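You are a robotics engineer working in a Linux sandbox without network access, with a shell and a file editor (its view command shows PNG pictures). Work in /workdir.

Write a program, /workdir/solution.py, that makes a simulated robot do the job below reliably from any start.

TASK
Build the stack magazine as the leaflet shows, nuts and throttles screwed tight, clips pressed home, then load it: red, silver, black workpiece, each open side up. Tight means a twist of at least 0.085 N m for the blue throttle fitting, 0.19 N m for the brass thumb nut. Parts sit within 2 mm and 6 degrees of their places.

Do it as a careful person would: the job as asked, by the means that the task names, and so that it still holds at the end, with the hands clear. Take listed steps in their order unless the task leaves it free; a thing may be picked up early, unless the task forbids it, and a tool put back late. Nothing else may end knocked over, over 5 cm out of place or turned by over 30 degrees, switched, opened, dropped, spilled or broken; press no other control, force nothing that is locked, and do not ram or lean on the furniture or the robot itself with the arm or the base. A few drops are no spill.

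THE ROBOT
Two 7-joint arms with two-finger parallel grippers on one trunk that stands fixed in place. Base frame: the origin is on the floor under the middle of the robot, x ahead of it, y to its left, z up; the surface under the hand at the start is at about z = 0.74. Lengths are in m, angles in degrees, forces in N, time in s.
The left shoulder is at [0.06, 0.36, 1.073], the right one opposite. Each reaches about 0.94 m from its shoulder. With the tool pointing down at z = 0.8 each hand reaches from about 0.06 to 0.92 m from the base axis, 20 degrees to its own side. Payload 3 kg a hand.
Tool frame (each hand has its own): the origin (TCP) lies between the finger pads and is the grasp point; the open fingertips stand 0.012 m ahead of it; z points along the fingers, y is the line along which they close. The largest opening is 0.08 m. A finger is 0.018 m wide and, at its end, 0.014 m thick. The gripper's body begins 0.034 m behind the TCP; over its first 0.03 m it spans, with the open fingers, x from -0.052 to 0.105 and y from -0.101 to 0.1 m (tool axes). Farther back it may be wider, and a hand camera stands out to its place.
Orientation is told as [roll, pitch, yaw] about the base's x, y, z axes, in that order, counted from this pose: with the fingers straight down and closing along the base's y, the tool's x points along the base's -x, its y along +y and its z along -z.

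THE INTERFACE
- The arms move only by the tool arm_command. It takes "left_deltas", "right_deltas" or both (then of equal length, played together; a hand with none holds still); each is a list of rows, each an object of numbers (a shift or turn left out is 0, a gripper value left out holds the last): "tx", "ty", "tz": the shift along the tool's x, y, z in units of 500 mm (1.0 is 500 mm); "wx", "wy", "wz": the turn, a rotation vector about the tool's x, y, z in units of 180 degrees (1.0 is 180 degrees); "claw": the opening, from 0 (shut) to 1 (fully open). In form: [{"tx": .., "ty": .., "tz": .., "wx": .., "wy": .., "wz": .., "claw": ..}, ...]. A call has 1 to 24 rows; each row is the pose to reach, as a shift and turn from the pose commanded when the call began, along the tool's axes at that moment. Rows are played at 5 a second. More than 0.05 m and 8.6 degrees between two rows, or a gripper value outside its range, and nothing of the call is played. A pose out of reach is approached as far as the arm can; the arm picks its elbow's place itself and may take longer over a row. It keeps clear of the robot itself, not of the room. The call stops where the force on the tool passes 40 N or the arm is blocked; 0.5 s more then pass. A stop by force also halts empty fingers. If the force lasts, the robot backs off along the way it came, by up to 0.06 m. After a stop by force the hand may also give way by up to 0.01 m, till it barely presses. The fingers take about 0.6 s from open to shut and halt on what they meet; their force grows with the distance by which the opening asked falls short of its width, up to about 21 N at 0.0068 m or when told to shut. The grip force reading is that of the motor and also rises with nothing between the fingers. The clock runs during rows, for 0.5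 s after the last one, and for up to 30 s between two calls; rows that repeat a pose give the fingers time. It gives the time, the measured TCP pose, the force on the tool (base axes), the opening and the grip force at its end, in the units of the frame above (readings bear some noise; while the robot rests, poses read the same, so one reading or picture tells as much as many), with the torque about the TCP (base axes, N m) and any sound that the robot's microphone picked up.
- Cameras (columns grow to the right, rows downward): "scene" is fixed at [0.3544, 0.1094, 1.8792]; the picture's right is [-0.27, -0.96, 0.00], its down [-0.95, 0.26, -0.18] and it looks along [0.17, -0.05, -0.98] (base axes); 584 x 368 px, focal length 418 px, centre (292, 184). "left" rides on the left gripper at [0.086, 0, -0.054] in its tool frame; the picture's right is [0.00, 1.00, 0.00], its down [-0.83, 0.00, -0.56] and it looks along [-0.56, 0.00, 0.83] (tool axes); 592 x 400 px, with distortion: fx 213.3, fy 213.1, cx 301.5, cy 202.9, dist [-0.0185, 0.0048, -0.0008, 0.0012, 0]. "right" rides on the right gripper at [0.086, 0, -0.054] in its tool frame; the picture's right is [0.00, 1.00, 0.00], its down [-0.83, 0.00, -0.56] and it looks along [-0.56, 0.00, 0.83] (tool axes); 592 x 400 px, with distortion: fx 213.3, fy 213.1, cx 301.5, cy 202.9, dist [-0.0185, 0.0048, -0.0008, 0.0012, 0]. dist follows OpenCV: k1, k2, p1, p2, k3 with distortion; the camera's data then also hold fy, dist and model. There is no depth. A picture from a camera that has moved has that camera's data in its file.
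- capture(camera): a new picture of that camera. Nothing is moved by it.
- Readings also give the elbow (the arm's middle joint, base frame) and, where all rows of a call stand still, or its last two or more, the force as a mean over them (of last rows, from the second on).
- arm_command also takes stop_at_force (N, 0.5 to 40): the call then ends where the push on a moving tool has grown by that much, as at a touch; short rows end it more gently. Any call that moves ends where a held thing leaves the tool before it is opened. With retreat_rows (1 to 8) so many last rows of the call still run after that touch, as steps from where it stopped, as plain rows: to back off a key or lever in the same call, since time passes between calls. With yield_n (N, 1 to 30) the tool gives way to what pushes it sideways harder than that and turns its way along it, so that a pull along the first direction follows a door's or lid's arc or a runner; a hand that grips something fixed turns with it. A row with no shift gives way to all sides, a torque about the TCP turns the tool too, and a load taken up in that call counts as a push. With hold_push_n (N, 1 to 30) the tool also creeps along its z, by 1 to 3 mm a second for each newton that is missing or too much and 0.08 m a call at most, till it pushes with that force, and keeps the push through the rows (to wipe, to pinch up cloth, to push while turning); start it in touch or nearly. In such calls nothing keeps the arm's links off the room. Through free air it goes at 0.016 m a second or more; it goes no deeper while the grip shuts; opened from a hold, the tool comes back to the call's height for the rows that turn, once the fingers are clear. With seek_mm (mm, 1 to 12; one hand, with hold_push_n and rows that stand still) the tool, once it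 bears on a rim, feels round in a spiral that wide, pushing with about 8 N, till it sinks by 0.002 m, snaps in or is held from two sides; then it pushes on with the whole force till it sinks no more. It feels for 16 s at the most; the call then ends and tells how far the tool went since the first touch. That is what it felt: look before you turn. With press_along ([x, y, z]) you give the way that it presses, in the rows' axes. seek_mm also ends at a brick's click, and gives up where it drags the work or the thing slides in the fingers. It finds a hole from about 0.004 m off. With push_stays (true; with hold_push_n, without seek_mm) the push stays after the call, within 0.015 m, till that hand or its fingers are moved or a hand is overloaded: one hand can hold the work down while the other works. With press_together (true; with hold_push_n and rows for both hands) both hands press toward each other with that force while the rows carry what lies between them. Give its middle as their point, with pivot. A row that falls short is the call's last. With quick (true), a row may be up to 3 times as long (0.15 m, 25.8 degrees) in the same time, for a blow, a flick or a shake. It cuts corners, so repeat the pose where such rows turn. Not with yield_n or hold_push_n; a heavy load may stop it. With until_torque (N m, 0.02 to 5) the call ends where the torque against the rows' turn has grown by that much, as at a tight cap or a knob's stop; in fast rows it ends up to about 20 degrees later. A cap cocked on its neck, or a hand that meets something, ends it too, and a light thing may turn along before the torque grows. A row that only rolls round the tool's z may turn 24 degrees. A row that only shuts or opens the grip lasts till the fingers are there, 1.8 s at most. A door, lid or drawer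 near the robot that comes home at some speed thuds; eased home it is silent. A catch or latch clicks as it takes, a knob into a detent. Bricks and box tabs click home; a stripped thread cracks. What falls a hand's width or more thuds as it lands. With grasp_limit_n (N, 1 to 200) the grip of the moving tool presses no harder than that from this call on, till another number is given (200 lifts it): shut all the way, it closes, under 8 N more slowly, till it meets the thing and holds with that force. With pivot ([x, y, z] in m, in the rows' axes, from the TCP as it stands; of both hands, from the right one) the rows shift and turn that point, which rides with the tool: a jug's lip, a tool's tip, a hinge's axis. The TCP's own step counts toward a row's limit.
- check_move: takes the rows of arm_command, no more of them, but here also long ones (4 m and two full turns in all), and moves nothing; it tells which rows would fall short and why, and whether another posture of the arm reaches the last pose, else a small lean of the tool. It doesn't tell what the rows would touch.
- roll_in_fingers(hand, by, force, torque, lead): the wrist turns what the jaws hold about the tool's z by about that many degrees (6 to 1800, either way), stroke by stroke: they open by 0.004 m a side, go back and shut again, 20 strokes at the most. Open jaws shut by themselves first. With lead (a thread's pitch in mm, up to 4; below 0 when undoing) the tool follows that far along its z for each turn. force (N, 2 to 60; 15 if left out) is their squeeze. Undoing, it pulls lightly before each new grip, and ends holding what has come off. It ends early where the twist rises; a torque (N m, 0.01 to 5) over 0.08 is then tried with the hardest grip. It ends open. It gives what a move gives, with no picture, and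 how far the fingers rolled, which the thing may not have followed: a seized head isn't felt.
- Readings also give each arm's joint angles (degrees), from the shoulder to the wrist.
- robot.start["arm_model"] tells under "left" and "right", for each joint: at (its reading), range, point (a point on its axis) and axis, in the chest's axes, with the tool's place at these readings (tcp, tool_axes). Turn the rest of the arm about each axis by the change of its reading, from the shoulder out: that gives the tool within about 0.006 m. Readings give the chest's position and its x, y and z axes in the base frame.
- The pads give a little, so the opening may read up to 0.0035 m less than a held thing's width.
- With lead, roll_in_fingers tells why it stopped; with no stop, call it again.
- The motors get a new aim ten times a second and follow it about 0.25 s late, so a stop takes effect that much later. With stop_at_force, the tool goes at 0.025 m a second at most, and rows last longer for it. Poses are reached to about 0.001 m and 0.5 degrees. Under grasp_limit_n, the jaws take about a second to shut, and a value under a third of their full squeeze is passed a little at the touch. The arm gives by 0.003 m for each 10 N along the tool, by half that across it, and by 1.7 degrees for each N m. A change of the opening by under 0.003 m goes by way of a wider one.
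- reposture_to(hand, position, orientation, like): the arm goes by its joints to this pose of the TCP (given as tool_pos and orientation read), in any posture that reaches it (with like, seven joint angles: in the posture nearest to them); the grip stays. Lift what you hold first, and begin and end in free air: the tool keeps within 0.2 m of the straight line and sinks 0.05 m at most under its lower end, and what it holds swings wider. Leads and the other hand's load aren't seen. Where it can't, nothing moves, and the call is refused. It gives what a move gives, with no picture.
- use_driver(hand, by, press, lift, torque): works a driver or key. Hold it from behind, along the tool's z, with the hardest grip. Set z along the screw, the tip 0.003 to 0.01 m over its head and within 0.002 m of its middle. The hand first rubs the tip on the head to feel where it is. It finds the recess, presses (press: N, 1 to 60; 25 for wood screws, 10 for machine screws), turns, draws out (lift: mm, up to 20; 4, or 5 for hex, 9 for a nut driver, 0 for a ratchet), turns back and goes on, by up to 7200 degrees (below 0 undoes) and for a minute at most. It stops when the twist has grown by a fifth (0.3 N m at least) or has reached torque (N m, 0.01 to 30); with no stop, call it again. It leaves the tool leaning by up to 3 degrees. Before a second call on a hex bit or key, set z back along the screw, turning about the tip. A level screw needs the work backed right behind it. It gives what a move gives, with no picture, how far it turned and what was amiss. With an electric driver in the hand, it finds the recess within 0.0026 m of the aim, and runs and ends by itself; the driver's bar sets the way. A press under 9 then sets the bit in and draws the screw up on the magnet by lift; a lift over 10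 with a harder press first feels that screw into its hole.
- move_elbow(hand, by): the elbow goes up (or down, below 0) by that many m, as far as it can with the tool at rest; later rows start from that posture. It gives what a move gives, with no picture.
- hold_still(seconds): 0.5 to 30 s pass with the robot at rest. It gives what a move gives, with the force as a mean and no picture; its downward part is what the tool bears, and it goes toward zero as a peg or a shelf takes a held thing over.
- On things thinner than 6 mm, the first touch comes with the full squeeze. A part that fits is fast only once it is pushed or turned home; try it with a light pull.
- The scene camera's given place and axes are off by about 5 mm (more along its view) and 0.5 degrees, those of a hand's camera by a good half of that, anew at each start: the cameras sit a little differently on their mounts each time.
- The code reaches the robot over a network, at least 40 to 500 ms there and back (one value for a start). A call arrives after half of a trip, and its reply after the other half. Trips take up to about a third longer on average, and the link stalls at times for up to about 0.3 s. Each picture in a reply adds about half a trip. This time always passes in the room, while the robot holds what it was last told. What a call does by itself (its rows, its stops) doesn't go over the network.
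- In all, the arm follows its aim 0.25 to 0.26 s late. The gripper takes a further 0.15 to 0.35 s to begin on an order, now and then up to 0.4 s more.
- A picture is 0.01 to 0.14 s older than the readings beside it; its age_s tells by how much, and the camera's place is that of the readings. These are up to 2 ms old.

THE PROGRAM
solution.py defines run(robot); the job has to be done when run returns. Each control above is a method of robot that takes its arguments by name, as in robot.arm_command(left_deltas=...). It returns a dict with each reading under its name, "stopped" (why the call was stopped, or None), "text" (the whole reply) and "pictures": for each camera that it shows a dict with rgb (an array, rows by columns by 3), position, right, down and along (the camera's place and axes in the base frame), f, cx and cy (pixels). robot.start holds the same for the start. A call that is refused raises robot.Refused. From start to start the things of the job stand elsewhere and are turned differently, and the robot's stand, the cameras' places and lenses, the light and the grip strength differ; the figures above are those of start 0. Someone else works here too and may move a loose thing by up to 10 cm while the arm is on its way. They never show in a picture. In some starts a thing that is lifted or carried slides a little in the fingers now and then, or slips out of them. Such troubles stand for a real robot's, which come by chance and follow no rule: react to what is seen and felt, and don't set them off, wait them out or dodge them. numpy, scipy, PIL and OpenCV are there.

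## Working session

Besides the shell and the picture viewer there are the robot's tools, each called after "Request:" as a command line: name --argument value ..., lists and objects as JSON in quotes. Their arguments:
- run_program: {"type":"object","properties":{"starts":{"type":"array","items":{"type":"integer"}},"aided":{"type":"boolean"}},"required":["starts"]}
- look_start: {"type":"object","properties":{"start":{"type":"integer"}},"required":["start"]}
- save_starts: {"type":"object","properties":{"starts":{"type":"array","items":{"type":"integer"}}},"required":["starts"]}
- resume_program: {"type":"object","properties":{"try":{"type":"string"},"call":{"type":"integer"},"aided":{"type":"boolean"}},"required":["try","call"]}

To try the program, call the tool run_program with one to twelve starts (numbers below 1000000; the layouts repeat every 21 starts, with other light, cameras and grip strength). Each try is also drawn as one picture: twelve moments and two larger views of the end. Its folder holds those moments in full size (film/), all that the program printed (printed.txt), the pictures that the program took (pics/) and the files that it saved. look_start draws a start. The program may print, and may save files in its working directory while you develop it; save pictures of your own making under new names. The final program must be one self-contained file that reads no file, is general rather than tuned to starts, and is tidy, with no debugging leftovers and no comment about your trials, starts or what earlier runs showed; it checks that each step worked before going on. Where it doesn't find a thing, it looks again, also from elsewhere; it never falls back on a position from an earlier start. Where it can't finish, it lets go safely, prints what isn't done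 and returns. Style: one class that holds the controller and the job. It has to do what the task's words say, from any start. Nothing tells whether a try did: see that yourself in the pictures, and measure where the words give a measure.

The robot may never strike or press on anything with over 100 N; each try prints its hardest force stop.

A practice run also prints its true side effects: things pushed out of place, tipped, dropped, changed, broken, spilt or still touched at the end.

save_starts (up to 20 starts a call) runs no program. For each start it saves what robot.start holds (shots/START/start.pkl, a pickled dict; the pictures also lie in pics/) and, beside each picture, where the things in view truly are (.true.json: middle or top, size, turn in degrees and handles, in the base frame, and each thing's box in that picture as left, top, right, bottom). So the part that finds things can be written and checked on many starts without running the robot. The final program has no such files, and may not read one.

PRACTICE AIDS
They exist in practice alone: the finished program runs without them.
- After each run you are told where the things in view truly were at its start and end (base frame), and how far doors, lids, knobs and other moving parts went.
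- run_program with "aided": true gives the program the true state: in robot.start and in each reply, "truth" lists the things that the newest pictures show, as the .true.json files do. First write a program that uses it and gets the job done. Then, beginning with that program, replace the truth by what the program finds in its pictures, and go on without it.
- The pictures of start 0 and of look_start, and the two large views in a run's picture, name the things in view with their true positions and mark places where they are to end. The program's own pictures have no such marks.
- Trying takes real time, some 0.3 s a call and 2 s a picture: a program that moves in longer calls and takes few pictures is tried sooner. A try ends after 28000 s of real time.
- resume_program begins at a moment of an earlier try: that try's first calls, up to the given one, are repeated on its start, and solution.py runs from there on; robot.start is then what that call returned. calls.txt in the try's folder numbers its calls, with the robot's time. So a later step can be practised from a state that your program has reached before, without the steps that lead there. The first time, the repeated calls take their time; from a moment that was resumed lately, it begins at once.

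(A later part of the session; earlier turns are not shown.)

```bash
cd /workdir/dev; sed -n 420,830p src/d_job.py
```

```text
                        for part in self.loose() if self.lies_on_plate(part))
        if plan:
            return plan
        spares = [part for part in self.loose() if part.name == step.name]
        plan = cheapest(self.plan(part, step) for part in spares)
        if not plan or (plan.cost > AWKWARD and upright(plan.part.frame)):
            plan = cheapest([plan, *map(self.plan_drawing, spares), *(self.plan_clearing(part, step) for part in spares)])
        if not plan:
            raise RuntimeError(f"no hand can get at the {step.name}" if spares else f"no {step.name} is to be seen")
        return plan

    # ------------------------------------------------------------ handling

    def aim(self, part, hand, planned):
        """Looks at the part from over a pose planned for it; returns that pose as the look corrects it, None if it is far out."""
        relative = inv(part.frame) @ planned
        self.approach(hand, raised(planned, 0.06))
        view = self.look(hand)
        if not self.recognise(part, view) or not self.check_neighbours(part, view):
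            return None
        goal = min((part.frame @ spin @ relative for spin in spins(part.name)), key=lambda goal: angle(inv(planned) @ goal))
        return goal if angle(inv(planned) @ goal) < 12 and distance(planned, goal) < 0.012 else None

    def rub(self, hand, start, trail, push):
        """Takes shut fingertips down to a pose and along a trail from there, pushing down on what they meet if asked."""
        self.move(hand, raised(start, 0.015), gap=0, stop_at_force=6)
        self.move(hand, raised(start, -0.01 if push else 0), 0.002, stop_at_force=2)
        if push:
            self.press(hand, push, trail[1:] - trail[0])
        else:
            self.play({hand: [shift(*way) @ self.tool(hand) for way in trail[1:] - trail[0]]}, stop_at_force=8)

    def draw(self, part, way, stroke):
        """Draws a part over the table with the fingertips and looks where it has got to."""
        start = self.aim(part, way.hand, shift(*stroke.trail[0]) @ way.pose)
        if start is not None:
            self.rub(way.hand, start, stroke.trail, stroke.push)
            self.settle(part, laid_on(part.shape, stroke.frames[-1], self.heights(part)))
            self.withdraw(way.hand)
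            self.recognise(part, self.look(way.hand))

    def pick(self, part, hold):
        """Grips the part and lifts it; False if a close look or the fingers tell that it lies otherwise than planned."""
        hand, grip = hold.hand, hold.grip
        goal = self.aim(part, hand, part.frame @ hold.spin @ grip.pose)
        if goal is None:
            return False
        self.move(hand, raised(goal, 0.03), gap=grip.gap, stop_at_force=10)
        if self.move(hand, raised(goal, 0.007), 0.005, stop_at_force=6):
            self.move(hand, goal, 0.003, stop_at_force=6)
        if (self.tool(hand) - goal)[2, 3] < 0.003:
            self.set_gap(hand, 0)
        width = self.gap(hand) + 0.001
        if not (grip.width - 0.004 if upright(part.frame) else grip.width / 3) < width < grip.width + 0.004:
            self.set_gap(hand, grip.gap)
            self.lift(hand, 0.06)
            return False
        part.held = inv(self.tool(hand)) @ goal @ inv(grip.pose)
        part.held[1, 3] = inv(grip.pose)[1, 3]
        part.hand, part.width, part.carrier, part.misses, self.load = hand, width, None, [], part
        self.lift(hand, 0.025, 0.01)
        return True

    def measure_held(self, view):
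        """Finds how the held part sits in the fingers, where it may have slid or, if it is long, swung."""
        part = self.load
        guesses = [slide @ part.held for slide in SLIDES]
        if size(part.name, np.eye(4))[0] > 120:
            guesses += [turn("y", swing) @ part.held for swing in (-8, 8)]
            guesses += [part.held @ shift(x * MM) for x in (-24, -12, 12, 24)]
        slack = (2, 0.3, 1.5, 1, 3 if KINDS[part.name].period else 1, 1)
        trials = [rate(part, view.tool @ guess, [view], slack, self.others(part), view.tool) for guess in guesses]
        part.frame = max(trials, key=lambda trial: trial.merit + 0.08 * (trial is trials[0])).frame
        part.held = inv(view.tool) @ part.frame

    def best_spin(self, frame):
        """The turn of the held part at this frame that suits the arm best."""
        part = self.load
        maps, points = padded(self.heights(part)), hand_points(round(part.width + 0.008, 3))
        tools = [(spin, frame @ spin @ inv(part.held)) for spin in spins(part.name)]
        return min(tools, key=lambda item: (pose_cost(part.hand, item[1], points, maps), stretch(part.hand, item[1])
                                            + abs(wrist_turn(part.hand, item[1])) / 1000))[0]

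    def release(self):
        part, self.load = self.load, None
        part.frame = self.tool(part.hand) @ part.held
        self.set_gap(part.hand, part.width + 0.008)
        self.withdraw(part.hand)

    def withdraw(self, hand):
        self.lift(hand, 0.03, 0.008)
        self.lift(hand, 0.03, gap=0.08)

    def put_down(self, spot):
        part, hand = self.load, self.load.hand
        spot = spot @ self.best_spin(spot)
        self.travel(hand, raised(spot @ inv(part.held), 0.025))
        self.measure_held(self.look(hand))
        goal = spot @ inv(part.held)
        room = apply(goal, hand_points(round(part.width, 3)))[:, 2].min() - TABLE - 0.001
        if self.move(hand, raised(goal, 0.006), 0.005, stop_at_force=5):
            self.move(hand, raised(goal, -min(room, 0.005)), 0.002, stop_at_force=3)
        self.release()
        part.frame = shift(*(part.frame - spot)[:2, 3], TABLE - bounds(part.shape, spot)[0][2]) @ spot

    def let_go(self):
        """Sets a part that is still in the hand down on a free spot."""
        part = self.load
        if part:
            self.lift(part.hand, KINDS[part.name].entry + 0.01, 0.01)
            grip = Record(pose=inv(part.held), gap=round(part.width + 0.008, 3), cost=0)
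            rest = rests(part.name)[rest_of(part.name, self.tool(part.hand) @ part.held)]
            plan = self.plan_relay(part, [Record(hand=part.hand, grip=grip, cost=0)], rest)
            if not plan:
                raise RuntimeError(f"there is no room to set the {part.name} down")
            self.put_down(plan.spot)

    def draw_plate_near(self):
        """Pulls the bare plate toward the robot by a stud, as long as a hand would be cramped at one of its places."""
        for _ in range(2):
            maps = padded(with_parts(self.furniture, [self.plate]))
            if self.done or all(any(place.cost < CRAMPED for place in self.places(step, maps)) for step in LEAFLET):
                return
            stud = self.plate.frame @ shift(*STUD)
            ways = [grip(np.eye(4), (0, 19, yaw, 12, 0), pitch) for yaw, pitch in product(range(0, 360, 45), PITCHES)]
            for hold in holds("plate", stud, product(HANDS, ways), padded(self.heights()))[:1]:
                hand, goal = hold.hand, stud @ hold.grip.pose
                self.approach(hand, raised(goal, 0.06))
                self.move(hand, goal, 0.005, gap=hold.grip.gap, stop_at_force=6)
                self.set_gap(hand, 0)
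                self.move(hand, shift(-0.022) @ self.tool(hand), 0.003, stop_at_force=25)
                self.plate.frame = shift(*(self.tool(hand) - goal)[:2, 3]) @ self.plate.frame
                self.set_gap(hand, hold.grip.gap)
                self.withdraw(hand)
                self.plate.lost = True
                self.find_lost()

    def fetch(self, step):
        """Gets a part for this step into a hand, in a grip that will do at its place."""
        for _ in range(12):
            self.find_lost()
            plan = self.next_move(step)
            if plan.stroke:
                self.draw(plan.part, plan.hold, plan.stroke)
            elif self.pick(plan.part, plan.hold):
                if plan.spot is None:
                    return plan.part
                self.put_down(plan.spot)
        raise RuntimeError(f"the {step.name} could not be picked up")

    # ------------------------------------------------------------ the job

    def real_seat(self, step, view, slack, nudges=(np.eye(4),)):
        """Where the view shows the part of a step that is done."""
        rest = Record(shape=assembly([done for done in self.done if done is not step and not done.fall]), frame=self.plate.frame)
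        seat, others = self.plate.frame @ step.seat, [rest, self.load] if self.load else [rest]
        trials = [rate(new_part(step.name, seat), seat @ nudge, [view], slack, others) for nudge in nudges]
        best = max(trials, key=lambda trial: trial.merit + 0.03 * (trial is trials[0]))
        return best.frame if best.support > 0.35 else seat

    def exact_target(self, step, view):
        """The step's target, moved along with the part that it lies on; by half if it is to fall through onto the plate."""
        if not step.base:
            return self.target(step)
        base = next(done for done in self.done if done.name == step.base)
        seat = self.plate.frame @ base.seat
        offset = untwist(inv(seat) @ self.real_seat(base, view, (1, 1, 0, 0, 0, 0.5)))
        return seat @ twist(offset / 2 if step.fall else offset) @ inv(seat) @ self.target(step)

    def line_up(self, step):
        """Brings the held part just over its place and returns the tool's pose at which it would be there."""
        part, hand, entry = self.load, self.load.hand, KINDS[step.name].entry
        for _ in range(4):
            spin = self.best_spin(self.target(step))
            above = raised(self.target(step) @ spin @ inv(part.held), entry + 0.02)
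            if distance(above, self.tool(hand)) < 0.01 and angle(inv(above) @ self.tool(hand)) < 10:
                self.move(hand, above, 0.008)
            else:
                self.travel(hand, above)
            view = self.look(hand)
            self.measure_held(view)
            if self.track_plate(view):
                goal = self.exact_target(step, view) @ spin @ inv(part.held)
                if distance(goal, above) < 0.006 and angle(inv(goal) @ above) < 4:
                    self.move(hand, raised(goal, entry + 0.009), 0.004, stop_at_force=8)
                    self.move(hand, raised(goal, entry + 0.003), 0.002, stop_at_force=8)
                    return goal
        raise RuntimeError(f"the {step.name} could not be lined up")

    def insert(self, step):
        """Lowers the held part into its place by feel and lets it go there."""
        hand, kind = self.load.hand, KINDS[step.name]

        def short():
            return (self.tool(hand) - goal)[2, 3]

        def snapped():
            return kind.clips and self.clips_home > clips_before

        for attempt in range(3):
            goal, clips_before = raised(self.line_up(step), kind.thread), self.clips_home
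            self.move(hand, raised(goal, 0 if step.fall else -0.005), 0.003, stop_at_force=5)
            levers = step.name == "throttle" and not attempt
            for feeling in [{}] + [{"seek_mm": 3}] * (0 if levers else 2):
                if short() > 0.002 and not snapped():
                    self.press(hand, 6 if step.fall or kind.thread else 10, **feeling)
            if kind.clips and not snapped() and short() < kind.entry - 0.002:
                self.lift(hand, -short() - 0.008, 0.003, stop_at_force=18)
            leeway = 0.002 if kind.clips or kind.thread else 0.003 + 0.0025 * attempt
            if snapped() or (short() < leeway and distance(self.tool(hand), goal) < 0.004):
                if step.fall or step.name == "pusher":
                    self.centre(step)
                elif step.name == "rail":
                    outward = self.plate.frame[:3, 1] * np.sign(step.seat[1, 3])
                    self.move(hand, shift(*0.002 * outward) @ self.tool(hand), 0.0005, stop_at_force=2.5)
                return self.release()
            clips_before = self.clips_home
            came_out = self.lift(hand, kind.entry + 0.005 - short(), 0.001 if kind.thread else 0.004,
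                                 stop_at_force=10 if kind.thread else 15)
            if kind.thread and (not came_out or self.clips_home < clips_before):
                self.press(hand, 6)
                return self.release()
        raise RuntimeError(f"the {step.name} would not go in")

    def centre(self, step):
        """Shifts a held part that has play in its place to the middle of it."""
        part, hand = self.load, self.load.hand
        if not step.fall:
            self.lift(hand, 0.004, 0.003)
        view = self.look(hand)
        self.measure_held(view)
        self.track_plate(view)
        error = self.exact_target(step, view) @ inv(part.frame)
        squared = turn("z", heading(error) if KINDS[part.name].period else 0) @ shift(*-part.frame[:2, 3])
        goal = shift(*apply(error, part.frame[:3, 3])[:2]) @ squared @ self.tool(hand)
        for _ in range(4):
            if distance(self.tool(hand), goal) > 0.0005:
                self.move(hand, goal, 0.003, stop_at_force=3)
        if not step.fall:
            self.lift(hand, -0.008, 0.002, stop_at_force=4)

    def clips_open(self):
        return self.clips_home < sum(KINDS[step.name].clips for step in self.done)

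    def secure_clips(self):
        """If a clip has popped, draws each clipped part over its seat and presses it, until one has snapped home again."""
        clipped = [step for step in self.done if KINDS[step.name].clips]
        for step in clipped[:1] + clipped:
            if not self.clips_open():
                return
            top = UP * (top_view(SHAPES[step.name], np.eye(4), np.zeros((1, 1, 2)))[1].item() + 0.004)
            point = apply(self.plate.frame @ step.seat, top)
            way = fingertip_way((point, padded(self.heights())))
            if way:
                self.approach(way.hand, raised(shift(*point) @ way.pose, 0.05))
                view = self.look(way.hand)
                self.track_plate(view)
                real = self.real_seat(step, view, (4, 1, 2, 1, 1, 1), [shift(x * MM) for x in (0, -4, 4, -8, 8)])
                home = apply(self.plate.frame @ step.seat, top)
                trail = np.linspace(apply(real, top), 2 * home - apply(real, top), 7)
                self.rub(way.hand, shift(*trail[0]) @ way.pose, trail, 4)
                self.press(way.hand, 12)
                self.withdraw(way.hand)

    def straddle(self, part, hand, height, yaw):
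        """Brings the open fingers down round a nut or a throttle; returns how much higher they stay if they must lean."""
        point = np.r_[part.frame[:2, 3], height]
        outward = np.cross(point - shoulder(hand), UP)
        leans = [np.radians(degrees) * outward / norm(outward) for degrees in range(15)]
        lean = next((lean for lean in leans if stretch(hand, tool_at(point, lean, 0)) < 0.708), leans[-1])
        goal = raised(tool_at(point, lean, yaw), 0.02 * norm(lean))
        self.approach(hand, raised(goal, 0.03))
        self.move(hand, raised(goal, 0.012), 0.005, gap=(KINDS[part.name].grips[0][3] + 14) * MM, stop_at_force=6)
        self.move(hand, goal, 0.003, stop_at_force=6)
        return goal[2, 3] - height

    def snug(self, nut, hand, seat):
        """Turns a nut on which the fingertips slip with a deeper grip, beside the bridge's collar; True if it takes its torque."""
        away, middle = (nut.frame - self.plate.frame @ LEAFLET[-1].seat)[:2, 3], middle_yaw(hand, nut.frame[:3, 3])
        self.straddle(nut, hand, seat + 0.022, middle + wrap(np.degrees(np.arctan2(away[1], away[0])) - middle, 180) + 24)
        start = self.tool(hand)
        for share in (1, 1, 0.92, 0.92):
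            self.set_gap(hand, 0)
            held = not self.move(hand, self.tool(hand) @ turn("z", 48), until_torque=share * KINDS["nut"].torque)
            self.set_gap(hand, 0.034)
            if held:
                return True
            self.move(hand, start)
        return False

    def screw(self, part, step):
        """Turns a nut or a throttle on its thread until the twist has twice reached its torque; returns the hand."""
        kind, hand, seat = KINDS[part.name], nearer_hand(part.frame[:3, 3]), self.target(step)[2, 3]
        self.secure_clips()
        stops, spare = 0, self.straddle(part, hand, seat + kind.turn_at + kind.thread / 2, middle_yaw(hand, part.frame[:3, 3]))
        for _ in range(int(kind.thread / (2 * LEAD * MM)) + 4):
            height = seat + kind.turn_at + max(part.frame[2, 3] - seat, 0) / 2 + spare
            for _ in range(2):
                if abs(height - self.tool(hand)[2, 3]) > 0.0006:
                    self.lift(hand, height - self.tool(hand)[2, 3], 0.002, stop_at_force=6)
            start, clips_before = self.tool(hand), self.clips_home
            reply = self.call("roll_in_fingers", hand=hand, by=720, force=60, torque=kind.torque, lead=LEAD)
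            drift, told = shift(*(self.tool(hand) - start)[:2, 3]), reply["stopped"] or ""
            rolled = float(reply.get("fingers rolled", 0))
            self.plate.frame = drift @ self.plate.frame
            part.frame = raised(drift @ part.frame, -rolled / 360 * LEAD * MM)
            slip = re.search(r"at about ([\d.]+) N m", told)
            stops += "torque asked for" in told or bool(slip and float(slip[1]) >= 0.9 * kind.torque)
            amiss = told and not slip and "torque asked for" not in told
            if stops == 2 or amiss or self.clips_home < clips_before:
                break
        self.set_gap(hand, (kind.grips[0][3] + 14) * MM)
        self.withdraw(hand)
        if part.name == "nut" and not amiss and (stops < 2 or rolled > 10):
            stops += 2 * self.snug(part, hand, seat)
            self.withdraw(hand)
        if stops < 2:
            raise RuntimeError(f"the {part.name} did not come tight")
        return hand

    def inspect(self, part, step, hand, highest=0.0):
        """Checks with the camera that the part sits at its place, or at most this much over it."""
        if step.fall:
            return self.inspect_load(part, step, hand)
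        view = self.look(hand)
        self.track_plate(view)
        seat = self.plate.frame @ step.seat
        trials = [rate(part, raised(seat, rise), [view], (1.5, 1.5, 2, 1.5, 1.5, 2), self.others(part))
                  for rise in (highest, 0, 0.004, 0.008)]
        best = max(trials, key=lambda trial: trial.merit + 0.1 * (trial is trials[0]))
        part.lost = best.colour < 0.3 or best.support < 0.4
        if part.lost:
            raise RuntimeError(f"the {part.name} did not stay in its place")
        part.frame = best.frame
        if max(distance(best.frame, seat), best.frame[2, 3] - seat[2, 3] - highest) > 0.0025:
            raise RuntimeError(f"the {part.name} does not sit home")

    def inspect_load(self, part, step, hand):
        """Looks down the tube, where the workpiece must show; if its rims twice lie over its seat, it is noted as caught."""
        for height in (0.14, 0.16):
            view = self.look_down(hand, (self.plate.frame @ step.seat)[:3, 3] + height * UP)
            self.track_plate(view)
            part.frame = self.plate.frame @ step.seat
            part.lost = (agreement(part, [view]) or 0) < 0.3
            if part.lost:
                raise RuntimeError(f"the {part.name} is not in the tube")
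            home, *caught = (max(fit(Record(name=part.name, shape=part.shape[1:], frame=part.frame @ shift(x, y, rise)), [view],
                                     (1.5, 1.5, 1.5, 2, 2, 0), (3, 2.5, 2.5)) for x, y in product((-0.001, 0.001), repeat=2))
                             for rise in (0, 0.023, step.fall))
            if max(caught) < home + 0.18:
                return
        self.faults.append(f"the {part.name} is caught in the tube")

    def in_place(self, step):
        """A part that already sits in the step's place, or on its thread there, after an earlier attempt."""
        point, thread = self.target(step)[:3, 3], KINDS[step.name].thread
        for part in self.parts:
            if part.name == step.name and distance(part.frame, self.target(step)) < 0.03:
                hand = nearer_hand(point)
                self.look_from(hand, point + UP * (0.09 + thread), middle_yaw(hand, point))
                with suppress(RuntimeError):
                    self.inspect(part, step, hand, thread)
                    return part
        return None

    def mount(self, step):
        part, thread = self.in_place(step), KINDS[step.name].thread
        if not part:
            part = self.fetch(step)
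            self.insert(step)
            self.inspect(part, step, part.hand, thread)
        if thread:
            self.inspect(part, step, self.screw(part, step))
        self.parts = [other for other in self.parts if other is not part]
        self.done.append(step)
        self.plate.shape = assembly([done for done in self.done if not done.fall])

    def persist(self, task, *arguments):
        """Does a task, and after a mishap puts down what is held and tries again."""
        for attempts_left in reversed(range(ATTEMPTS)):
            try:
                self.let_go()
                return task(*arguments)
            except self.mishaps:
                if not attempts_left:
                    raise

    def run(self):
        try:
            self.persist(self.survey)
            self.persist(self.draw_plate_near)
            for step in LEAFLET[len(self.done):]:
                self.persist(self.mount, step)
                self.persist(self.secure_clips)
        except self.mishaps as trouble:
            self.faults.append(f"{trouble}; left undone: {', '.join(step.name for step in LEAFLET[len(self.done):])}")
        if self.clips_open():
            self.faults.append("a clip would not snap home")
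        for hand in HANDS:
            with suppress(*self.mishaps):
                self.persist(self.park, hand)
        print(f"Not done: {'; '.join(self.faults)}." if self.faults else "The magazine is built and loaded.")


def run(robot):
    Assembler(robot).run()
```

```bash
cd /workdir/dev; cat src/b_see.py; cat src/z_dev.py; cat mk.py; cat off.py; cat c9.py; cat ed.py
```

```text
# Log ratios red/green and blue/green and log brightness, all against the table: centre and spread.
PALETTE = [
    ("table", (0.0, 0.0, -0.2), (0.03, 0.03, 0.4)), ("grey", (0.12, 0.11, 0.0), (0.04, 0.04, 0.5)),
    ("black", (0.07, 0.15, -1.8), (0.1, 0.1, 0.4)), ("clear", (-0.01, 0.16, -0.15), (0.035, 0.04, 0.2)),
    ("teal", (-0.18, 0.19, -0.55), (0.05, 0.04, 0.35)), ("gold", (0.25, -0.43, -0.2), (0.07, 0.1, 0.5)),
    ("brass", (0.36, -0.9, -0.4), (0.09, 0.2, 0.6)), ("orange", (0.72, -0.55, -0.3), (0.12, 0.15, 0.5)),
    ("red", (0.9, 0.04, -0.5), (0.2, 0.08, 0.5)), ("red", (1.8, 0.12, -1.0), (0.45, 0.12, 0.7)),
    ("green", (-0.32, -0.17, -0.55), (0.08, 0.06, 0.4)), ("navy", (-0.16, 0.7, -1.1), (0.12, 0.17, 0.45)),
    ("blue", (-0.8, 0.7, -0.55), (0.25, 0.14, 0.4)),
]
COLOURS = list(dict.fromkeys(name for name, _, _ in PALETTE)) + ["any"]
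UNSEEN = COLOURS.index("any")


def camera(view):
    return view.tool @ view.mount


def sight_lines(view, pixels):
    """Rays through the pixels, in the camera's frame."""
    lens = np.array([[view.fx, 0, view.cx], [0, view.fy, view.cy], [0, 0, 1]])
    flat = cv2.undistortPoints(pixels.reshape(-1, 1, 2).astype(float), lens, np.array(view.dist, float))[:, 0]
    return np.c_[flat, np.ones(len(flat))]


def grid(xs, ys):
    return np.stack(np.meshgrid(xs, ys), -1)


def at_height(points, height):
    return np.concatenate([points, np.full(points.shape[:-1] + (1,), height)], -1)


def tones(view):
    light = np.log(view.image + 4)
    return np.dstack([light[..., 0] - light[..., 1], light[..., 2] - light[..., 1], light.mean(2)])


def table_tone(views):
    """How the green table looks to the camera that took these views."""
    spots, seen = at_height(grid(np.arange(0.4, 0.85, 0.006), np.arange(-0.45, 0.35, 0.006)), TABLE), []
    for view in views:
        pixels = project(view, apply(inv(camera(view)), spots))
        seen.append(sample(tones(view), pixels)[np.all((pixels > 0) & (pixels < [590, 260]), -1)])
    seen = np.concatenate(seen)
    greyness = seen[:, 0] + seen[:, 1]
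    tone = np.median(seen[greyness < np.median(greyness)], 0)
    for _ in range(3):
        tone = seen[norm(seen[:, :2] - tone[:2], axis=1) < 0.04].mean(0)
    return tone


def label_colours(view, table):
    """Gives the view a picture of indices into COLOURS; the robot's own fingers count as unseen."""
    tone = (tones(view) - table).astype(np.float32)
    coarse = tone[::4, ::4]
    bare = (norm(coarse[..., :2], axis=-1) < 0.05).astype(np.float32)
    light = cv2.GaussianBlur(coarse[..., 2] * bare, (0, 0), 10) / (cv2.GaussianBlur(bare, (0, 0), 10) + 0.003)
    tone[..., 2] -= cv2.resize(light, tone.shape[1::-1])
    misfit = [np.log1p((((tone - np.float32(centre)) / np.float32(spread)) ** 2).sum(2) / 8) * 5.5 + np.log(spread).sum()
              for _, centre, spread in PALETTE]
    view.labels = np.uint8([COLOURS.index(name) for name, _, _ in PALETTE])[np.argmin(misfit, 0)]
    rows, columns = view.labels.shape
    rays = sight_lines(view, grid(np.arange(1.5, columns, 4), np.arange(1.5, rows, 4))) @ view.mount[:3, :3].T
    own = np.isfinite(trace(gripper(view.gap), view.mount[:3, 3], rays)[0]).reshape(coarse.shape[:2])
    view.labels[cv2.resize(np.uint8(own), (columns, rows), interpolation=cv2.INTER_NEAREST) > 0] = UNSEEN
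    view.labels[[0, -1]] = view.labels[:, [0, 1, -1]] = UNSEEN


def labels_at(view, points):
    local = apply(inv(camera(view)), points)
    return np.where(local[..., 2] > 0.02, sample(view.labels, project(view, local), cv2.INTER_NEAREST), UNSEEN)


def nearest_views(views, frame):
    """The four views that show this place best."""
    spot = frame[None, None, :3, 3] + 0.01 * UP
    showing = [view for view in views if labels_at(view, spot)[0, 0] != UNSEEN]
    return sorted(showing, key=lambda view: norm((inv(camera(view)) @ frame)[:3, 3] * [1.5, 1.5, 1]))[:4]


def colour_map(views, points):
    """For each point the share of the views that show each colour there; near and steep views count most."""
    votes = np.zeros(points.shape[:2] + (len(COLOURS),), np.float32)
    rows, columns = np.indices(points.shape[:2])
    for view in views:
        offset = camera(view)[:3, 3] - points
        votes[rows, columns, labels_at(view, points)] += offset[..., 2] ** 2 / np.sum(offset ** 2, -1) ** 2.5
    votes[..., UNSEEN] = 0.3
    return votes / votes.sum(2, keepdims=True)


def bounds(shape, frame=np.eye(4)):
    corners = apply(frame, np.array([c for s in shape for c in product(*zip(s.low, s.high))]))
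    return corners.min(0), corners.max(0)


def top_view(shape, frame, spots):
    """The colours (-1 beside the shape) and heights that one sees from straight above at these spots."""
    back = inv(frame)
    origins = apply(back, at_height(spots.reshape(-1, 2), 2.0))
    depth, which = trace(shape, origins, np.tile(-back[:3, 2], (len(origins), 1)))
    colours = np.array([COLOURS.index(s.colour or "any") for s in shape] + [-1])
    return colours[which].reshape(spots.shape[:2]), 2.0 - depth.reshape(spots.shape[:2])


def around(frame, reach):
    """The square area of the table round a frame."""
    return frame[:2, 3, None] + (-reach, reach)


def match_shape(shape, rest, views, area, period, count, cell, possible):
    """The best few places of a shape that stands as in `rest`, as (score, pose), among the possible spots of the area."""
    radius = norm(np.abs(bounds(shape, rest)).max(0)[:2])
    ticks = np.arange(-int(radius / cell) - 6, int(radius / cell) + 7) * cell
    colours, heights = top_view(shape, rest, grid(ticks, ticks))
    spots = grid(*(np.arange(low - radius, high + radius, cell) for low, high in area))
    shares = colour_map(views, at_height(spots, TABLE + np.median(heights[colours >= 0])))
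    apart = cv2.distanceTransform(np.uint8(colours < 0), cv2.DIST_L2, 3) * cell
    border = (apart > 0.003) & (apart < 0.009)
    present = [c for c in np.unique(colours) if 0 <= c < UNSEEN]
    weights = np.sqrt([np.sum(colours == c) for c in present])
    kernels = {c: w / weights.sum() * ((colours == c) / np.sum(colours == c) - 0.6 * border / border.sum())
               for c, w in zip(present, weights)}
    kernels[COLOURS.index("table")] = 0.25 * (border / border.sum() - (colours >= 0) / np.sum(colours >= 0))
    best, yaws = np.full(spots.shape[:2], -1.0), np.zeros(spots.shape[:2])
    for yaw in np.linspace(0, period, max(1, int(np.radians(period) * radius / 0.008)), endpoint=False):
        spin = cv2.getRotationMatrix2D((len(ticks) // 2,) * 2, -yaw, 1)
        score = sum(cv2.filter2D(shares[..., c], -1, cv2.warpAffine(np.float32(kernel), spin, kernel.shape),
                                 borderType=cv2.BORDER_CONSTANT) for c, kernel in kernels.items())
        yaws[score > best] = yaw
        best = np.maximum(best, score)
    inside = np.all((spots >= np.min(area, 1)) & (spots <= np.max(area, 1)), -1)
    best[~(inside & possible(spots))], found = -1, []
    while len(found) < count and best.max() > -1:
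        peak = np.unravel_index(best.argmax(), best.shape)
        found.append((best[peak], shift(*spots[peak], TABLE) @ turn("z", yaws[peak]) @ rest))
        best[top_view(shape, found[-1][1], spots)[0] >= 0] = -1
        best[norm(spots - spots[peak], axis=2) < 0.016] = -1
    return found


# ---------------------------------------------------------------- fitting shapes to pictures

def covered(view, points, others):
    """Which of these points (base frame) the hand or other parts hide in the view."""
    eye = camera(view)[:3, 3]
    result = hidden(gripper(view.gap), view.mount[:3, 3], apply(inv(view.tool), points))
    for other in others:
        back = inv(other.frame)
        result |= hidden(other.shape, apply(back, eye), apply(back, points))
    return result


def edge_errors(view, part, reach, others, pivot):
    """How far the picture's edges lie from the part's, and how that changes as it moves in the pivot's frame."""
    seen = inv(camera(view)) @ part.frame
    eye = inv(seen)[:3, 3]
    if norm(eye) > 0.5:
        return None
    points, tangents, worth = outline(part.shape, eye, max(0.0015, 0.016 * norm(eye)))
    local = apply(seen, points)
    pixels = project(view, local)
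    keep = (local[:, 2] > 0.03) & np.all((pixels > 8) & (pixels < np.array(view.image.shape[1::-1]) - 8), 1)
    keep &= ~hidden(part.shape, eye, points) & ~covered(view, apply(part.frame, points), others)
    if np.sum(keep) < 5:
        return None
    points, tangents, worth, local, pixels = points[keep], tangents[keep], worth[keep], local[keep], pixels[keep]
    normals = (project(view, local + 1e-4 * tangents @ seen[:3, :3].T) - pixels)[:, ::-1] * [1, -1]
    normals /= norm(normals, axis=1)[:, None] + 1e-12
    slope = np.stack([np.sum((project(view, local + 1e-5 * a) - pixels) * normals, 1) / 1e-5 for a in AXES], 1)
    offsets, contrast = find_edges(view, pixels, normals, reach)
    weights = worth * np.minimum(contrast / (0.03 if part.name == "tube" else 0.07), 1) ** 2 / (1 + (offsets / (0.25 * reach)) ** 2)
    own, levers = slope @ (inv(camera(view)) @ pivot)[:3, :3], apply(inv(pivot) @ part.frame, points)
    return Record(offsets=offsets, weights=weights, worth=worth.sum(), by_part=np.c_[own, np.cross(levers, own)],
                  by_mount=-np.c_[slope, np.cross(local, slope)])


def stiffness(slack):
    """The pull back to a first guess that is good to so many mm (x, y, z) and degrees (about x, y, z)."""
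    return 2.0 / (np.maximum(slack, 1e-3) * np.repeat([MM, np.radians(1)], 3)) ** 2


def fit(part, views, slack, reaches, others=(), pivot=None):
    """Moves the part's frame onto the edges in the views and returns the share of its outline that was found."""
    pivot = shift(*part.frame[:3, 3]) if pivot is None else pivot
    guess, prior, change = inv(pivot) @ part.frame, stiffness(slack), np.zeros(6)
    found, wanted = 0.0, 0.0
    for reach in reaches:
        matrix, vector, found, wanted = np.diag(prior), -prior * change, 0.0, 0.0
        for errors in filter(None, (edge_errors(view, part, reach, others, pivot) for view in views)):
            matrix += errors.by_part.T @ (errors.by_part * errors.weights[:, None])
            vector += errors.by_part.T @ (errors.offsets * errors.weights)
            found, wanted = found + errors.weights.sum(), wanted + errors.worth
        change += np.linalg.solve(matrix, vector)
        part.frame = pivot @ twist(change) @ guess
    return found / (wanted + 1)


def calibrate(mounts, parts, views, reaches):
    """Fits both cameras' mounts, together with the places of parts that stand on the table."""
    prior = np.r_[np.tile(stiffness([5, 5, 5, 2, 2, 2]), 2), np.tile(stiffness([5, 5, 0, 0, 0, 8]), len(parts))]
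    for reach in reaches:
        matrix, vector = np.diag(prior), np.zeros(len(prior))
        for (index, part), view in product(enumerate(parts), views):
            errors = edge_errors(view, part, reach, (), part.frame)
            if errors:
                own = np.r_[np.arange(6) + 6 * HANDS.index(view.hand), np.arange(6) + 12 + 6 * index]
                change = np.c_[errors.by_mount, errors.by_part]
                matrix[np.ix_(own, own)] += change.T @ (change * errors.weights[:, None])
                vector[own] += change.T @ (errors.offsets * errors.weights)
        steps = np.linalg.solve(matrix, vector).reshape(-1, 6)
        for hand, step in zip(HANDS, steps):
            mounts[hand][:] = mounts[hand] @ twist(step)
        for part, step in zip(parts, steps[2:]):
            part.frame = part.frame @ twist(step)


def agreement(part, views, others=()):
    """The share of the part that has its own colours in the views (small patches count more), None if out of sight."""
    colours = np.array([COLOURS.index(s.colour or "any") for s in part.shape] + [UNSEEN])
    expected, shown = [], []
    for view in views:
        corners = apply(inv(camera(view)) @ part.frame, np.array(list(product(*zip(*bounds(part.shape))))))
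        pixels, size = project(view, corners), np.array(view.labels.shape[::-1])
        low, high = np.clip(pixels.min(0), 0, size - 1).astype(int), np.clip(pixels.max(0), 0, size - 1).astype(int)
        if corners[:, 2].max() < 0.03 or np.any(high <= low):
            continue
        step = int(np.sqrt(np.prod(high - low) / 4000)) + 1
        pixels = grid(np.arange(low[0], high[0], step), np.arange(low[1], high[1], step)).reshape(-1, 2)
        eye = inv(part.frame) @ camera(view)
        rays = sight_lines(view, pixels) @ eye[:3, :3].T
        depth, which = trace(part.shape, eye[:3, 3], rays)
        labels = view.labels[pixels[:, 1], pixels[:, 0]]
        keep = (colours[which] != UNSEEN) & (labels != UNSEEN)
        keep[keep] = ~covered(view, apply(part.frame, eye[:3, 3] + depth[keep, None] * rays[keep]), others)
        expected += list(colours[which[keep]])
        shown += list(labels[keep])
    if len(expected) < 25:
        return None
    counts = np.bincount(expected)
    weights = 1 / np.sqrt(counts[expected])
    return np.average(np.equal(expected, shown), weights=weights)


def rate(part, guess, views, slack, others, pivot=None):
    """The part fitted to the views from a first guess, with how well they bear out its edges and its colours."""
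    trial = Record(name=part.name, shape=part.shape, frame=guess)
    others = [other for other in others if distance(other.frame, guess) < 0.35]
    trial.support = fit(trial, views, slack, (7, 5, 3, 2.5, 2.5), others, pivot)
    trial.colour = agreement(trial, views, others) or 0.0
    trial.merit = trial.support + trial.colour
    return trial


def vanished(part, view, others):
    """Whether the part's place is close and wholly in the picture, and shows nothing of its colours."""
    corners = apply(inv(camera(view)) @ part.frame, np.array(list(product(*zip(*bounds(part.shape))))))
    pixels = project(view, corners)
    if norm(corners.mean(0)) > 0.3 or np.any(pixels < 0) or np.any(pixels > view.labels.shape[::-1]):
        return False
    share = agreement(part, [view], others)
    return share is not None and share < 0.1


def open_end_found(part, view):
    """The part's frame; that of a workpiece is turned over if the view shows a plain end for its open one, or the reverse."""
    if not part.name.endswith("workpiece"):
        return part.frame
    flip, spots = shift(z=0.025) @ turn("x", 180), grid(*[np.linspace(-0.0155, 0.0155, 32)] * 2)
    facing = max((part.frame, part.frame @ flip), key=lambda frame: (inv(frame) @ camera(view))[2, 3])
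    seen, inside = inv(camera(view)) @ facing, norm(spots, axis=2) < 0.0155
    eye = inv(seen)[:3, 3] - 0.025 * UP
    if eye[2] < 0.25 * norm(eye):
        return part.frame
    tone = np.log(sample(view.image, project(view, apply(seen, at_height(spots, 0.025)))).mean(2) + 4)[inside]
    shading = at_height(spots[inside], 1)
    relief = np.abs(tone - shading @ np.linalg.lstsq(shading, tone, rcond=None)[0]).mean()
    return facing if relief > 0.09 else facing @ flip
< truncated lines 282-302 >
...1, 1)
    return score


# ======== development harness (not part of the final program)
import pickle, zlib, base64, time as _time, traceback, sys as _sys
np.set_printoptions(suppress=True, linewidth=200, precision=1)
DEV = Record(n=0, views=[], truth={}, last={}, log=open('log.txt', 'w'), job=open('job.txt', 'w'), t=0, cap=2400, A=None, rates=[])
def say(*a):
    print(f'[{DEV.n}]', *a, file=DEV.log, flush=True)
def job(*a):
    say('##', *a); print(f'[{DEV.n}]', *a, file=DEV.job, flush=True)
def mm(T): return untwist(T) * [1e3, 1e3, 1e3, 57.296, 57.296, 57.296]
class Proxy:
    def __init__(s, r): s._r = r; s.start = r.start; s.Refused = r.Refused
    def __getattr__(s, name):
        def f(**k):
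            DEV.n += 1
            if DEV.t > DEV.cap: raise SystemError('time cap')
            try: r = getattr(s._r, name)(**k)
            except s.Refused as e:
                job('!REFUSED', name, str(e)[:200]); raise
            DEV.t = r.get('time', DEV.t)
            for t in r.get('truth', []) or []: DEV.truth.setdefault(t['name'], []).append((DEV.n, t['centre'], t.get('yaw'), t.get('tilt')))
            if name not in ('capture',):
                h = k.get('hand') or ('left' if 'left_deltas' in k else 'right')
                opts = {a: b for a, b in k.items() if 'deltas' not in a and a not in ('press_along', 'hand')}
                rows = k.get(h + '_deltas', [])
                if rows and 'claw' in rows[0]: opts['gap'] = round(rows[0]['claw'] * 80, 1)
                known = ('time', 'chest', 'stops so far') + tuple(x + y for x in HANDS for y in ('_', ' joints allow'))
                extra = [l for l in r['text'].split('\n') if l.strip() and not l.startswith(known)]
                if h + '_tool_pos' in r:
                    say(f"{r['time']:.0f}s", name[:4], h[0], len(rows), opts or '', 'at', np.array(r[h + '_tool_pos']) * 1e3, np.array(r[h + '_orientation']), 'F', r[h + '_ft_force'], 'M', r[h+'_moment'], 'gap', round(r[h + '_finger_gap'] * 1e3, 1), r[h + '_finger_force'], *extra, '| q', [round(x) for x in r[h + '_joint angles']] if len(rows) > 5 or extra else '')
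                else: say(name, r['text'])
                st = r.get('stopped') or ''
                if name == 'roll_in_fingers': job('  roll', r.get('fingers rolled'), r.get('strokes'), np.array(r[h + '_tool_pos']) * 1e3, st[:70], r.get('heard', ''))
                elif 'seek_mm' in k: job('  seek', [v for a, v in r.items() if 'went' in a], st.split(': ', 1)[-1][:60], r.get('heard', ''))
                elif name == 'reposture_to': job('  !reposture', h)
                elif st and 'as much as was asked' not in st: job('  !stop', st[:120], r.get('heard', ''))
                elif any('out of reach' in l for l in extra): job('  !reach', [l[-110:] for l in extra if 'out of reach' in l])
                elif r.get('heard'): job('  heard', r['heard'])
            return r
        return f
def wrap_method(name, before=None, after=None):
    old = getattr(Assembler, name)
    def new(self, *a, **k):
        if before: before(self, *a)
        try: r = old(self, *a, **k)
        except RuntimeError as e:
            if not getattr(e, 'told', 0): e.told = 1; job('!!', name, e)
            raise
        if after: after(self, r, *a)
        return r
    setattr(Assembler, name, new)
def _looked(self, v, hand):
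    v.n = DEV.n
    DEV.views.append(dict(n=DEV.n, hand=hand, tool=v.tool, gap=v.gap, intr=(v.fx, v.fy, v.cx, v.cy, v.dist), parts=[(p.name, p.frame.copy()) for p in self.parts], done=len(self.done), png=cv2.imencode('.png', np.uint8(np.clip(v.image + .5, 0, 255)))[1]))
def where(F): return f'{F[:3, 3] * 1e3} {heading(F):.0f}' + (f' tilt {np.degrees(np.arccos(min(F[2, 2], 1))):.0f}' if F[2, 2] < .9995 else '')
_rate = rate
def rate(part, guess, views, slack, others, pivot=None):
    t = _rate(part, guess, views, slack, others, pivot); t.guess = guess; t.by = _sys._getframe(1).f_code.co_name
    DEV.rates.append(t); return t
def rated(tag, name, by=None):
    T = [t for t in DEV.rates if t.name == name and (by is None or t.by in by)]
    if T:
        t = max(T, key=lambda t: t.merit); d = mm(inv(T[0].guess) @ t.frame)
        job(f'  {tag} {name} s{t.support:.2f} c{t.colour:.2f}', (f'#{[q is t for q in T].index(True)}' if t is not T[0] else ''), 'd', d)
def clear(*a): DEV.rates = []
def _planned(self, p, step):
    if p.stroke: return job(f'  !plan draw {p.part.name} {where(p.part.frame)} {p.hold.hand[0]} lean {np.degrees(norm(lean_of(p.hold.pose))):.0f} push {p.stroke.push} cost {p.cost:.0f} -> {where(p.stroke.frames[-1])}')
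    g = p.hold.grip
    job(f'  plan {p.part.name} {where(p.part.frame)} {p.hold.hand[0]} lean {np.degrees(norm(lean_of(p.part.frame @ p.hold.spin @ g.pose))):.0f} x {g.pose[0, 3] * 1e3:.0f} cost {p.cost:.0f}', '' if p.spot is None else '-> ' + where(p.spot))
def _surveyed(self, r):
    job('survey', 'lost:', [p.name for p in self.parts if p.lost], 'plate', where(self.plate.frame))
def _enlisted(self, p, name, views):
    t = max([t for t in DEV.rates if t.frame is p.frame] or DEV.rates[:1], key=lambda t: t.merit)
    (job if t.merit + t.score < SURE else say)(f'  enlist {name} {where(p.frame)} m{t.score:.2f} s{t.support:.2f} c{t.colour:.2f}')
def _mount(self, step):
    job(f'== {len(self.done)} {step.name} t={DEV.t:.0f}'); checkpoint(self)
def _located(self, r, part):
    T = sorted([t for t in DEV.rates if t.name == part.name], key=lambda t: -t.merit - t.score)[:3]
    job('  !located' if not part.lost else '  !NOT located', part.name, where(part.frame), [f'{where(t.frame)} m{t.score:.2f} s{t.support:.2f} c{t.colour:.2f}' for t in T])
def _neigh(self, r, part, view):
    if not r: job('  !neighbours gone', [p.name for p in self.parts if p.lost])
def _picked(self, r, part, hold):
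    job('  picked' if r else '  !not picked', f'gap {self.gap(hold.hand) * 1e3:.1f}')
def _lined(self, goal, step): DEV.goal = goal
def _release(self):
    if getattr(DEV, 'goal', None) is not None: job('  release off', (self.tool(self.load.hand) - DEV.goal)[:3, 3] * 1e3)
    DEV.goal = None
wrap_method('look', None, _looked)
wrap_method('survey', None, _surveyed)
wrap_method('enlist', clear, _enlisted)
wrap_method('next_move', None, _planned)
wrap_method('locate', clear, _located)
wrap_method('recognise', clear, lambda s, r, p, v: rated('see' if r else '!unseen', p.name))
wrap_method('check_neighbours', None, _neigh)
wrap_method('measure_held', clear, lambda s, r, v: rated('held', s.load.name))
wrap_method('track_plate', clear, lambda s, r, v: rated('plate' if r else '!plate', 'plate'))
wrap_method('real_seat', clear, lambda s, r, st, *a: rated('base', st.name))
wrap_method('pick', None, _picked)
wrap_method('line_up', None, _lined)
wrap_method('release', _release)
_inspect = Assembler.inspect
def inspect(self, part, *a):
    try: return _inspect(self, part, *a)
    finally: rated('inspect', part.name, ('inspect', '<listcomp>'))
Assembler.inspect = inspect
_fit = fit
def fit(part, *a):
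    s = _fit(part, *a)
    if _sys._getframe(1).f_code.co_name == '<genexpr>' and len(part.shape) == 2: DEV.rims.append(round(s, 2))
    return s
def _rims0(*a): DEV.rims = []
wrap_method('inspect_load', _rims0, lambda s, r, p, *a: job('  rims', [max(DEV.rims[i:i + 4]) for i in (0, 4, 8)], [v[-1][1:] for k, v in DEV.truth.items() if k == p.name]))
wrap_method('snug', None, lambda s, r, *a: job('  !snug', r))
wrap_method('draw', None, lambda s, r, p, *a: job('  drawn', where(p.frame)))
for _n in ('mount',): wrap_method(_n, _mount)
for _n in ('call', 'travel', 'insert', 'screw', 'fetch', 'let_go', 'secure_clips'): wrap_method(_n)
def checkpoint(self):
    state = {k: v for k, v in self.__dict__.items() if k not in ('robot', 'readings', 'mishaps')}
    open(f'ck_{DEV.n}.pkz', 'wb').write(zlib.compress(pickle.dumps(state)))
def devrun(robot, body):
    A = DEV.A = Assembler(Proxy(robot))
    if STATE:
        A.__dict__.update(pickle.loads(zlib.decompress(base64.b85decode(STATE)))); DEV.n = CALL0
        for p in A.parts: p.__dict__.setdefault('confirmed', False)
        Assembler.survey = lambda self: None
    t0 = _time.time()
    try: body(A)
    except Exception: job('!!!CRASH', traceback.format_exc()); print(traceback.format_exc()[-120:])
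    finally:
        pickle.dump(dict(views=DEV.views, truth=DEV.truth, mounts=A.mounts, tones=A.tones), open('dev.pkl', 'wb'))
        job('end', len(A.done), 'sim', A.readings['time'], 'real', round(_time.time() - t0))
"""mk.py [experiment.py [checkpoint.pkz]] -> ../solution.py ; no args: the clean program"""
import sys,base64,re
s=''.join(open(f'/workdir/dev/src/{f}.py').read() for f in('a_geom','b_see','c_plan','d_job'))
open('/workdir/dev/main.py','w').write(s)
if len(sys.argv)>1:
    s+=open('/workdir/dev/src/z_dev.py').read()
    s+='STATE=%r\nCALL0=%d\n'%((base64.b85encode(open(sys.argv[2],'rb').read()).decode(),int(re.findall(r'ck_(\d+)',sys.argv[2])[0])) if len(sys.argv)>2 else (None,0))
    s+=open(sys.argv[1]).read()+'\ndef run(robot): devrun(robot, body)\n'
open('/workdir/solution.py','w').write(s)
compile(s,'solution.py','exec')
"""offline helpers for runs made with the dev harness"""
import sys,pickle,zlib,time,os
os.chdir('/workdir/dev')
for f in('a_geom','b_see','c_plan','d_job'): exec(open(f'src/{f}.py').read())
np.set_printoptions(suppress=True,linewidth=200,precision=2)
def mm(T): return untwist(T)*[1e3,1e3,1e3,57.296,57.296,57.296]
def loadrun(run,label=True,only=None):
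    D=pickle.load(open(f'../runs/{run}/dev.pkl','rb')); V=[]
    for d in D['views']:
        if only is not None and d['n'] not in only: continue
        im=np.float32(cv2.imdecode(d['png'],1)); fx,fy,cx,cy,dist=d['intr']
        v=Record(n=d['n'],hand=d['hand'],tool=d['tool'],mount=D['mounts'][d['hand']],gap=d['gap'],image=im,level=float(np.median(im)),fx=fx,fy=fy,cx=cx,cy=cy,dist=dist,parts=d['parts'])
        if label: label_colours(v,D['tones'][v.hand])
        V.append(v)
    return D,V
def state(path): return pickle.loads(zlib.decompress(open('../runs/'+path,'rb').read()))
def draw(v,parts=(),s=2,crop=None,gain=None):
    g=gain or 235/np.percentile(v.image,99.5)
    im=cv2.resize(np.uint8(np.clip(v.image*g,0,255)),None,fx=s,fy=s,interpolation=cv2.INTER_CUBIC)
    for name,F in parts:
        sh=SHAPES[name] if isinstance(name,str) else name
        seen=inv(camera(v))@F; eye=inv(seen)[:3,3]
        if norm(eye)>.6: continue
        P,_,_=outline(sh,eye,max(.001,.012*norm(eye))); P=P[~hidden(sh,eye,P)]; L=apply(seen,P); L=L[L[:,2]>.02]
        for x,y in (project(v,L)+.5)*s-.5:
            if 0<=x<im.shape[1]-1 and 0<=y<im.shape[0]-1: im[int(round(y)),int(round(x))]=(255,0,255)
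    if crop: im=im[crop[1]*s:crop[3]*s,crop[0]*s:crop[2]*s]
    cv2.putText(im,str(getattr(v,'n','')),(3,14),0,.5,(255,255,0),1)
    return im
def mont(name,ims,cols):
    h=max(i.shape[0] for i in ims); w=max(i.shape[1] for i in ims); rows=-(-len(ims)//cols)
    M=np.zeros((rows*h,cols*w,3),np.uint8)
    for k,i in enumerate(ims): M[k//cols*h:k//cols*h+i.shape[0],k%cols*w:k%cols*w+i.shape[1]]=i
    cv2.imwrite(f'/workdir/v/{name}.png',M[...,::-1])
"""planner dry run: c9.py plain K.. | c9.py drop SEED N"""
from p1 import *
import glob,copy
S={}
for f in sorted(glob.glob('../runs/0[12]*_start*/ck_*.pkz'),key=lambda f:(f.split('/')[2][:3],-int(f.split('ck_')[1][:-4]))):
    if int(f.split('ck_')[1][:-4])<75 and f.split('/')[2][:3] in('017','018','019','020','021'): S[int(f.split('start')[1].split('/')[0])%21]=f[8:]
def world(k):
    if k in S: return load(S[k])
    parts,H,free=pickle.load(open(f'map{k}.pkl','rb'))
    A=Assembler(Record(start={})); A.parts=[new_part(p.kind,p.frame) for p in parts]; A.furniture=H; A.free=free; A.plate=A.parts[0]
    for p in A.parts:
        if p.name=='reed': p.carrier=[q for q in A.parts if q.name=='holder'][0]
    return A
def desc(pl):
    if pl.stroke: return f'STROKE{pl.hold.hand[0]}{np.degrees(norm(lean_of(pl.hold.pose))):.0f}p{pl.stroke.push}({pl.cost:.0f})'
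    g=pl.hold.grip; T=pl.part.frame@pl.hold.spin@g.pose
    return f'{pl.hold.hand[0]}{np.degrees(norm(lean_of(T))):.0f}'+(f'x{g.pose[0,3]*1e3:.0f}' if abs(g.pose[0,3])>.02 else '')+f'({pl.cost:.0f})'
def dostep(A,st):
    o='';n=0
    if all(p.cost>CRAMPED for p in A.places(st,padded(with_parts(A.furniture,[A.plate])))): A.plate.frame=shift(-.025)@A.plate.frame; o+='DRAW '
    for _ in range(7):
        try: pl=A.next_move(st)
        except RuntimeError: o+='NONE'; pl=Record(part=[p for p in A.parts if p.name==st.name][0]); break
        o+=(pl.part.name if pl.part.name!=st.name else '')+desc(pl)
        if pl.stroke:
            F=pl.stroke.frames[-1]; pl.part.frame=laid_on(pl.part.shape,F,A.heights(pl.part)); o+='> '; continue
        if pl.spot is None: break
        pl.part.frame=pl.spot; pl.part.carrier=None; o+=f'>{rest_of(pl.part.name,pl.spot) or ""} '
    else: o+='LOOP'
    finish(A,st,pl.part); return o
def finish(A,st,part):
    A.parts=[p for p in A.parts if p is not part]; A.done.append(st); A.plate.shape=assembly([d for d in A.done if not d.fall])
if __name__=='__main__':
  if sys.argv[1]=='plain':
    for k in map(int,sys.argv[2:]):
        A=world(k); t0=time.time(); out=[st.name[:4]+':'+dostep(A,st) for st in LEAFLET]
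        print(k,round(time.time()-t0),' '.join(o for o in out if '>' in o or 'NONE' in o or 'DRAW' in o or 'S' in o),flush=True)
  else:
    for seed in range(int(sys.argv[2]),int(sys.argv[3])):
        R=np.random.default_rng(seed); k=R.integers(20); A=world(k); i=R.integers(18)
        if k==15: A.plate.frame=shift(-.025)@A.plate.frame
        for st in LEAFLET[:i]: finish(A,st,[p for p in A.parts if p.name==st.name][0])
        st=LEAFLET[i]; part=[p for p in A.parts if p.name==st.name][-1]
        A.parts=[p for p in A.parts if p is part or p.name!=st.name]
        H=A.heights(part); home=part.frame; idx=R.integers(len(rests(st.name)))
        if st.name in('rail','cylinder','pusher','bridge') and size(st.name,rests(st.name)[idx])[2]>45: idx=0
        for _ in range(200):
            a=R.uniform(0,1)**2; xy=home[:2,3]*(1-a)+a*A.target(st)[:2,3]+R.normal(0,.02,2)
            F=shift(*xy,TABLE)@turn('z',heading(home)+R.normal(0,25) if size(st.name,np.eye(4))[0]>90 else R.uniform(0,360))@rests(st.name)[idx]
            P=apply(F,skin(part.shape,.004)); h=H[cells(P)]
            if h.max()==0 and A.free[cells(P)].all(): break
            if h.max()<.015 and (h>0).mean()>.6: F=raised(F,h.max()); break
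        part.frame=F; part.carrier=None; t0=time.time(); o=dostep(A,st)
        print(seed,'L',k,st.name,'rest',idx,np.round(F[:3,3]*1e3),o,f'{time.time()-t0:.0f}s',flush=True)
def sub(p,old,new,cnt=1):
    s=open(p).read(); assert s.count(old)>=1,(p,old[:60]); open(p,'w').write(s.replace(old,new,cnt))
def between(p,a,b,new):
    s=open(p).read(); i=s.index(a); j=s.index(b,i); open(p,'w').write(s[:i]+new+s[j:])
A,B,C,D,Z=(f'/workdir/dev/src/{f}.py' for f in('a_geom','b_see','c_plan','d_job','z_dev'))
```

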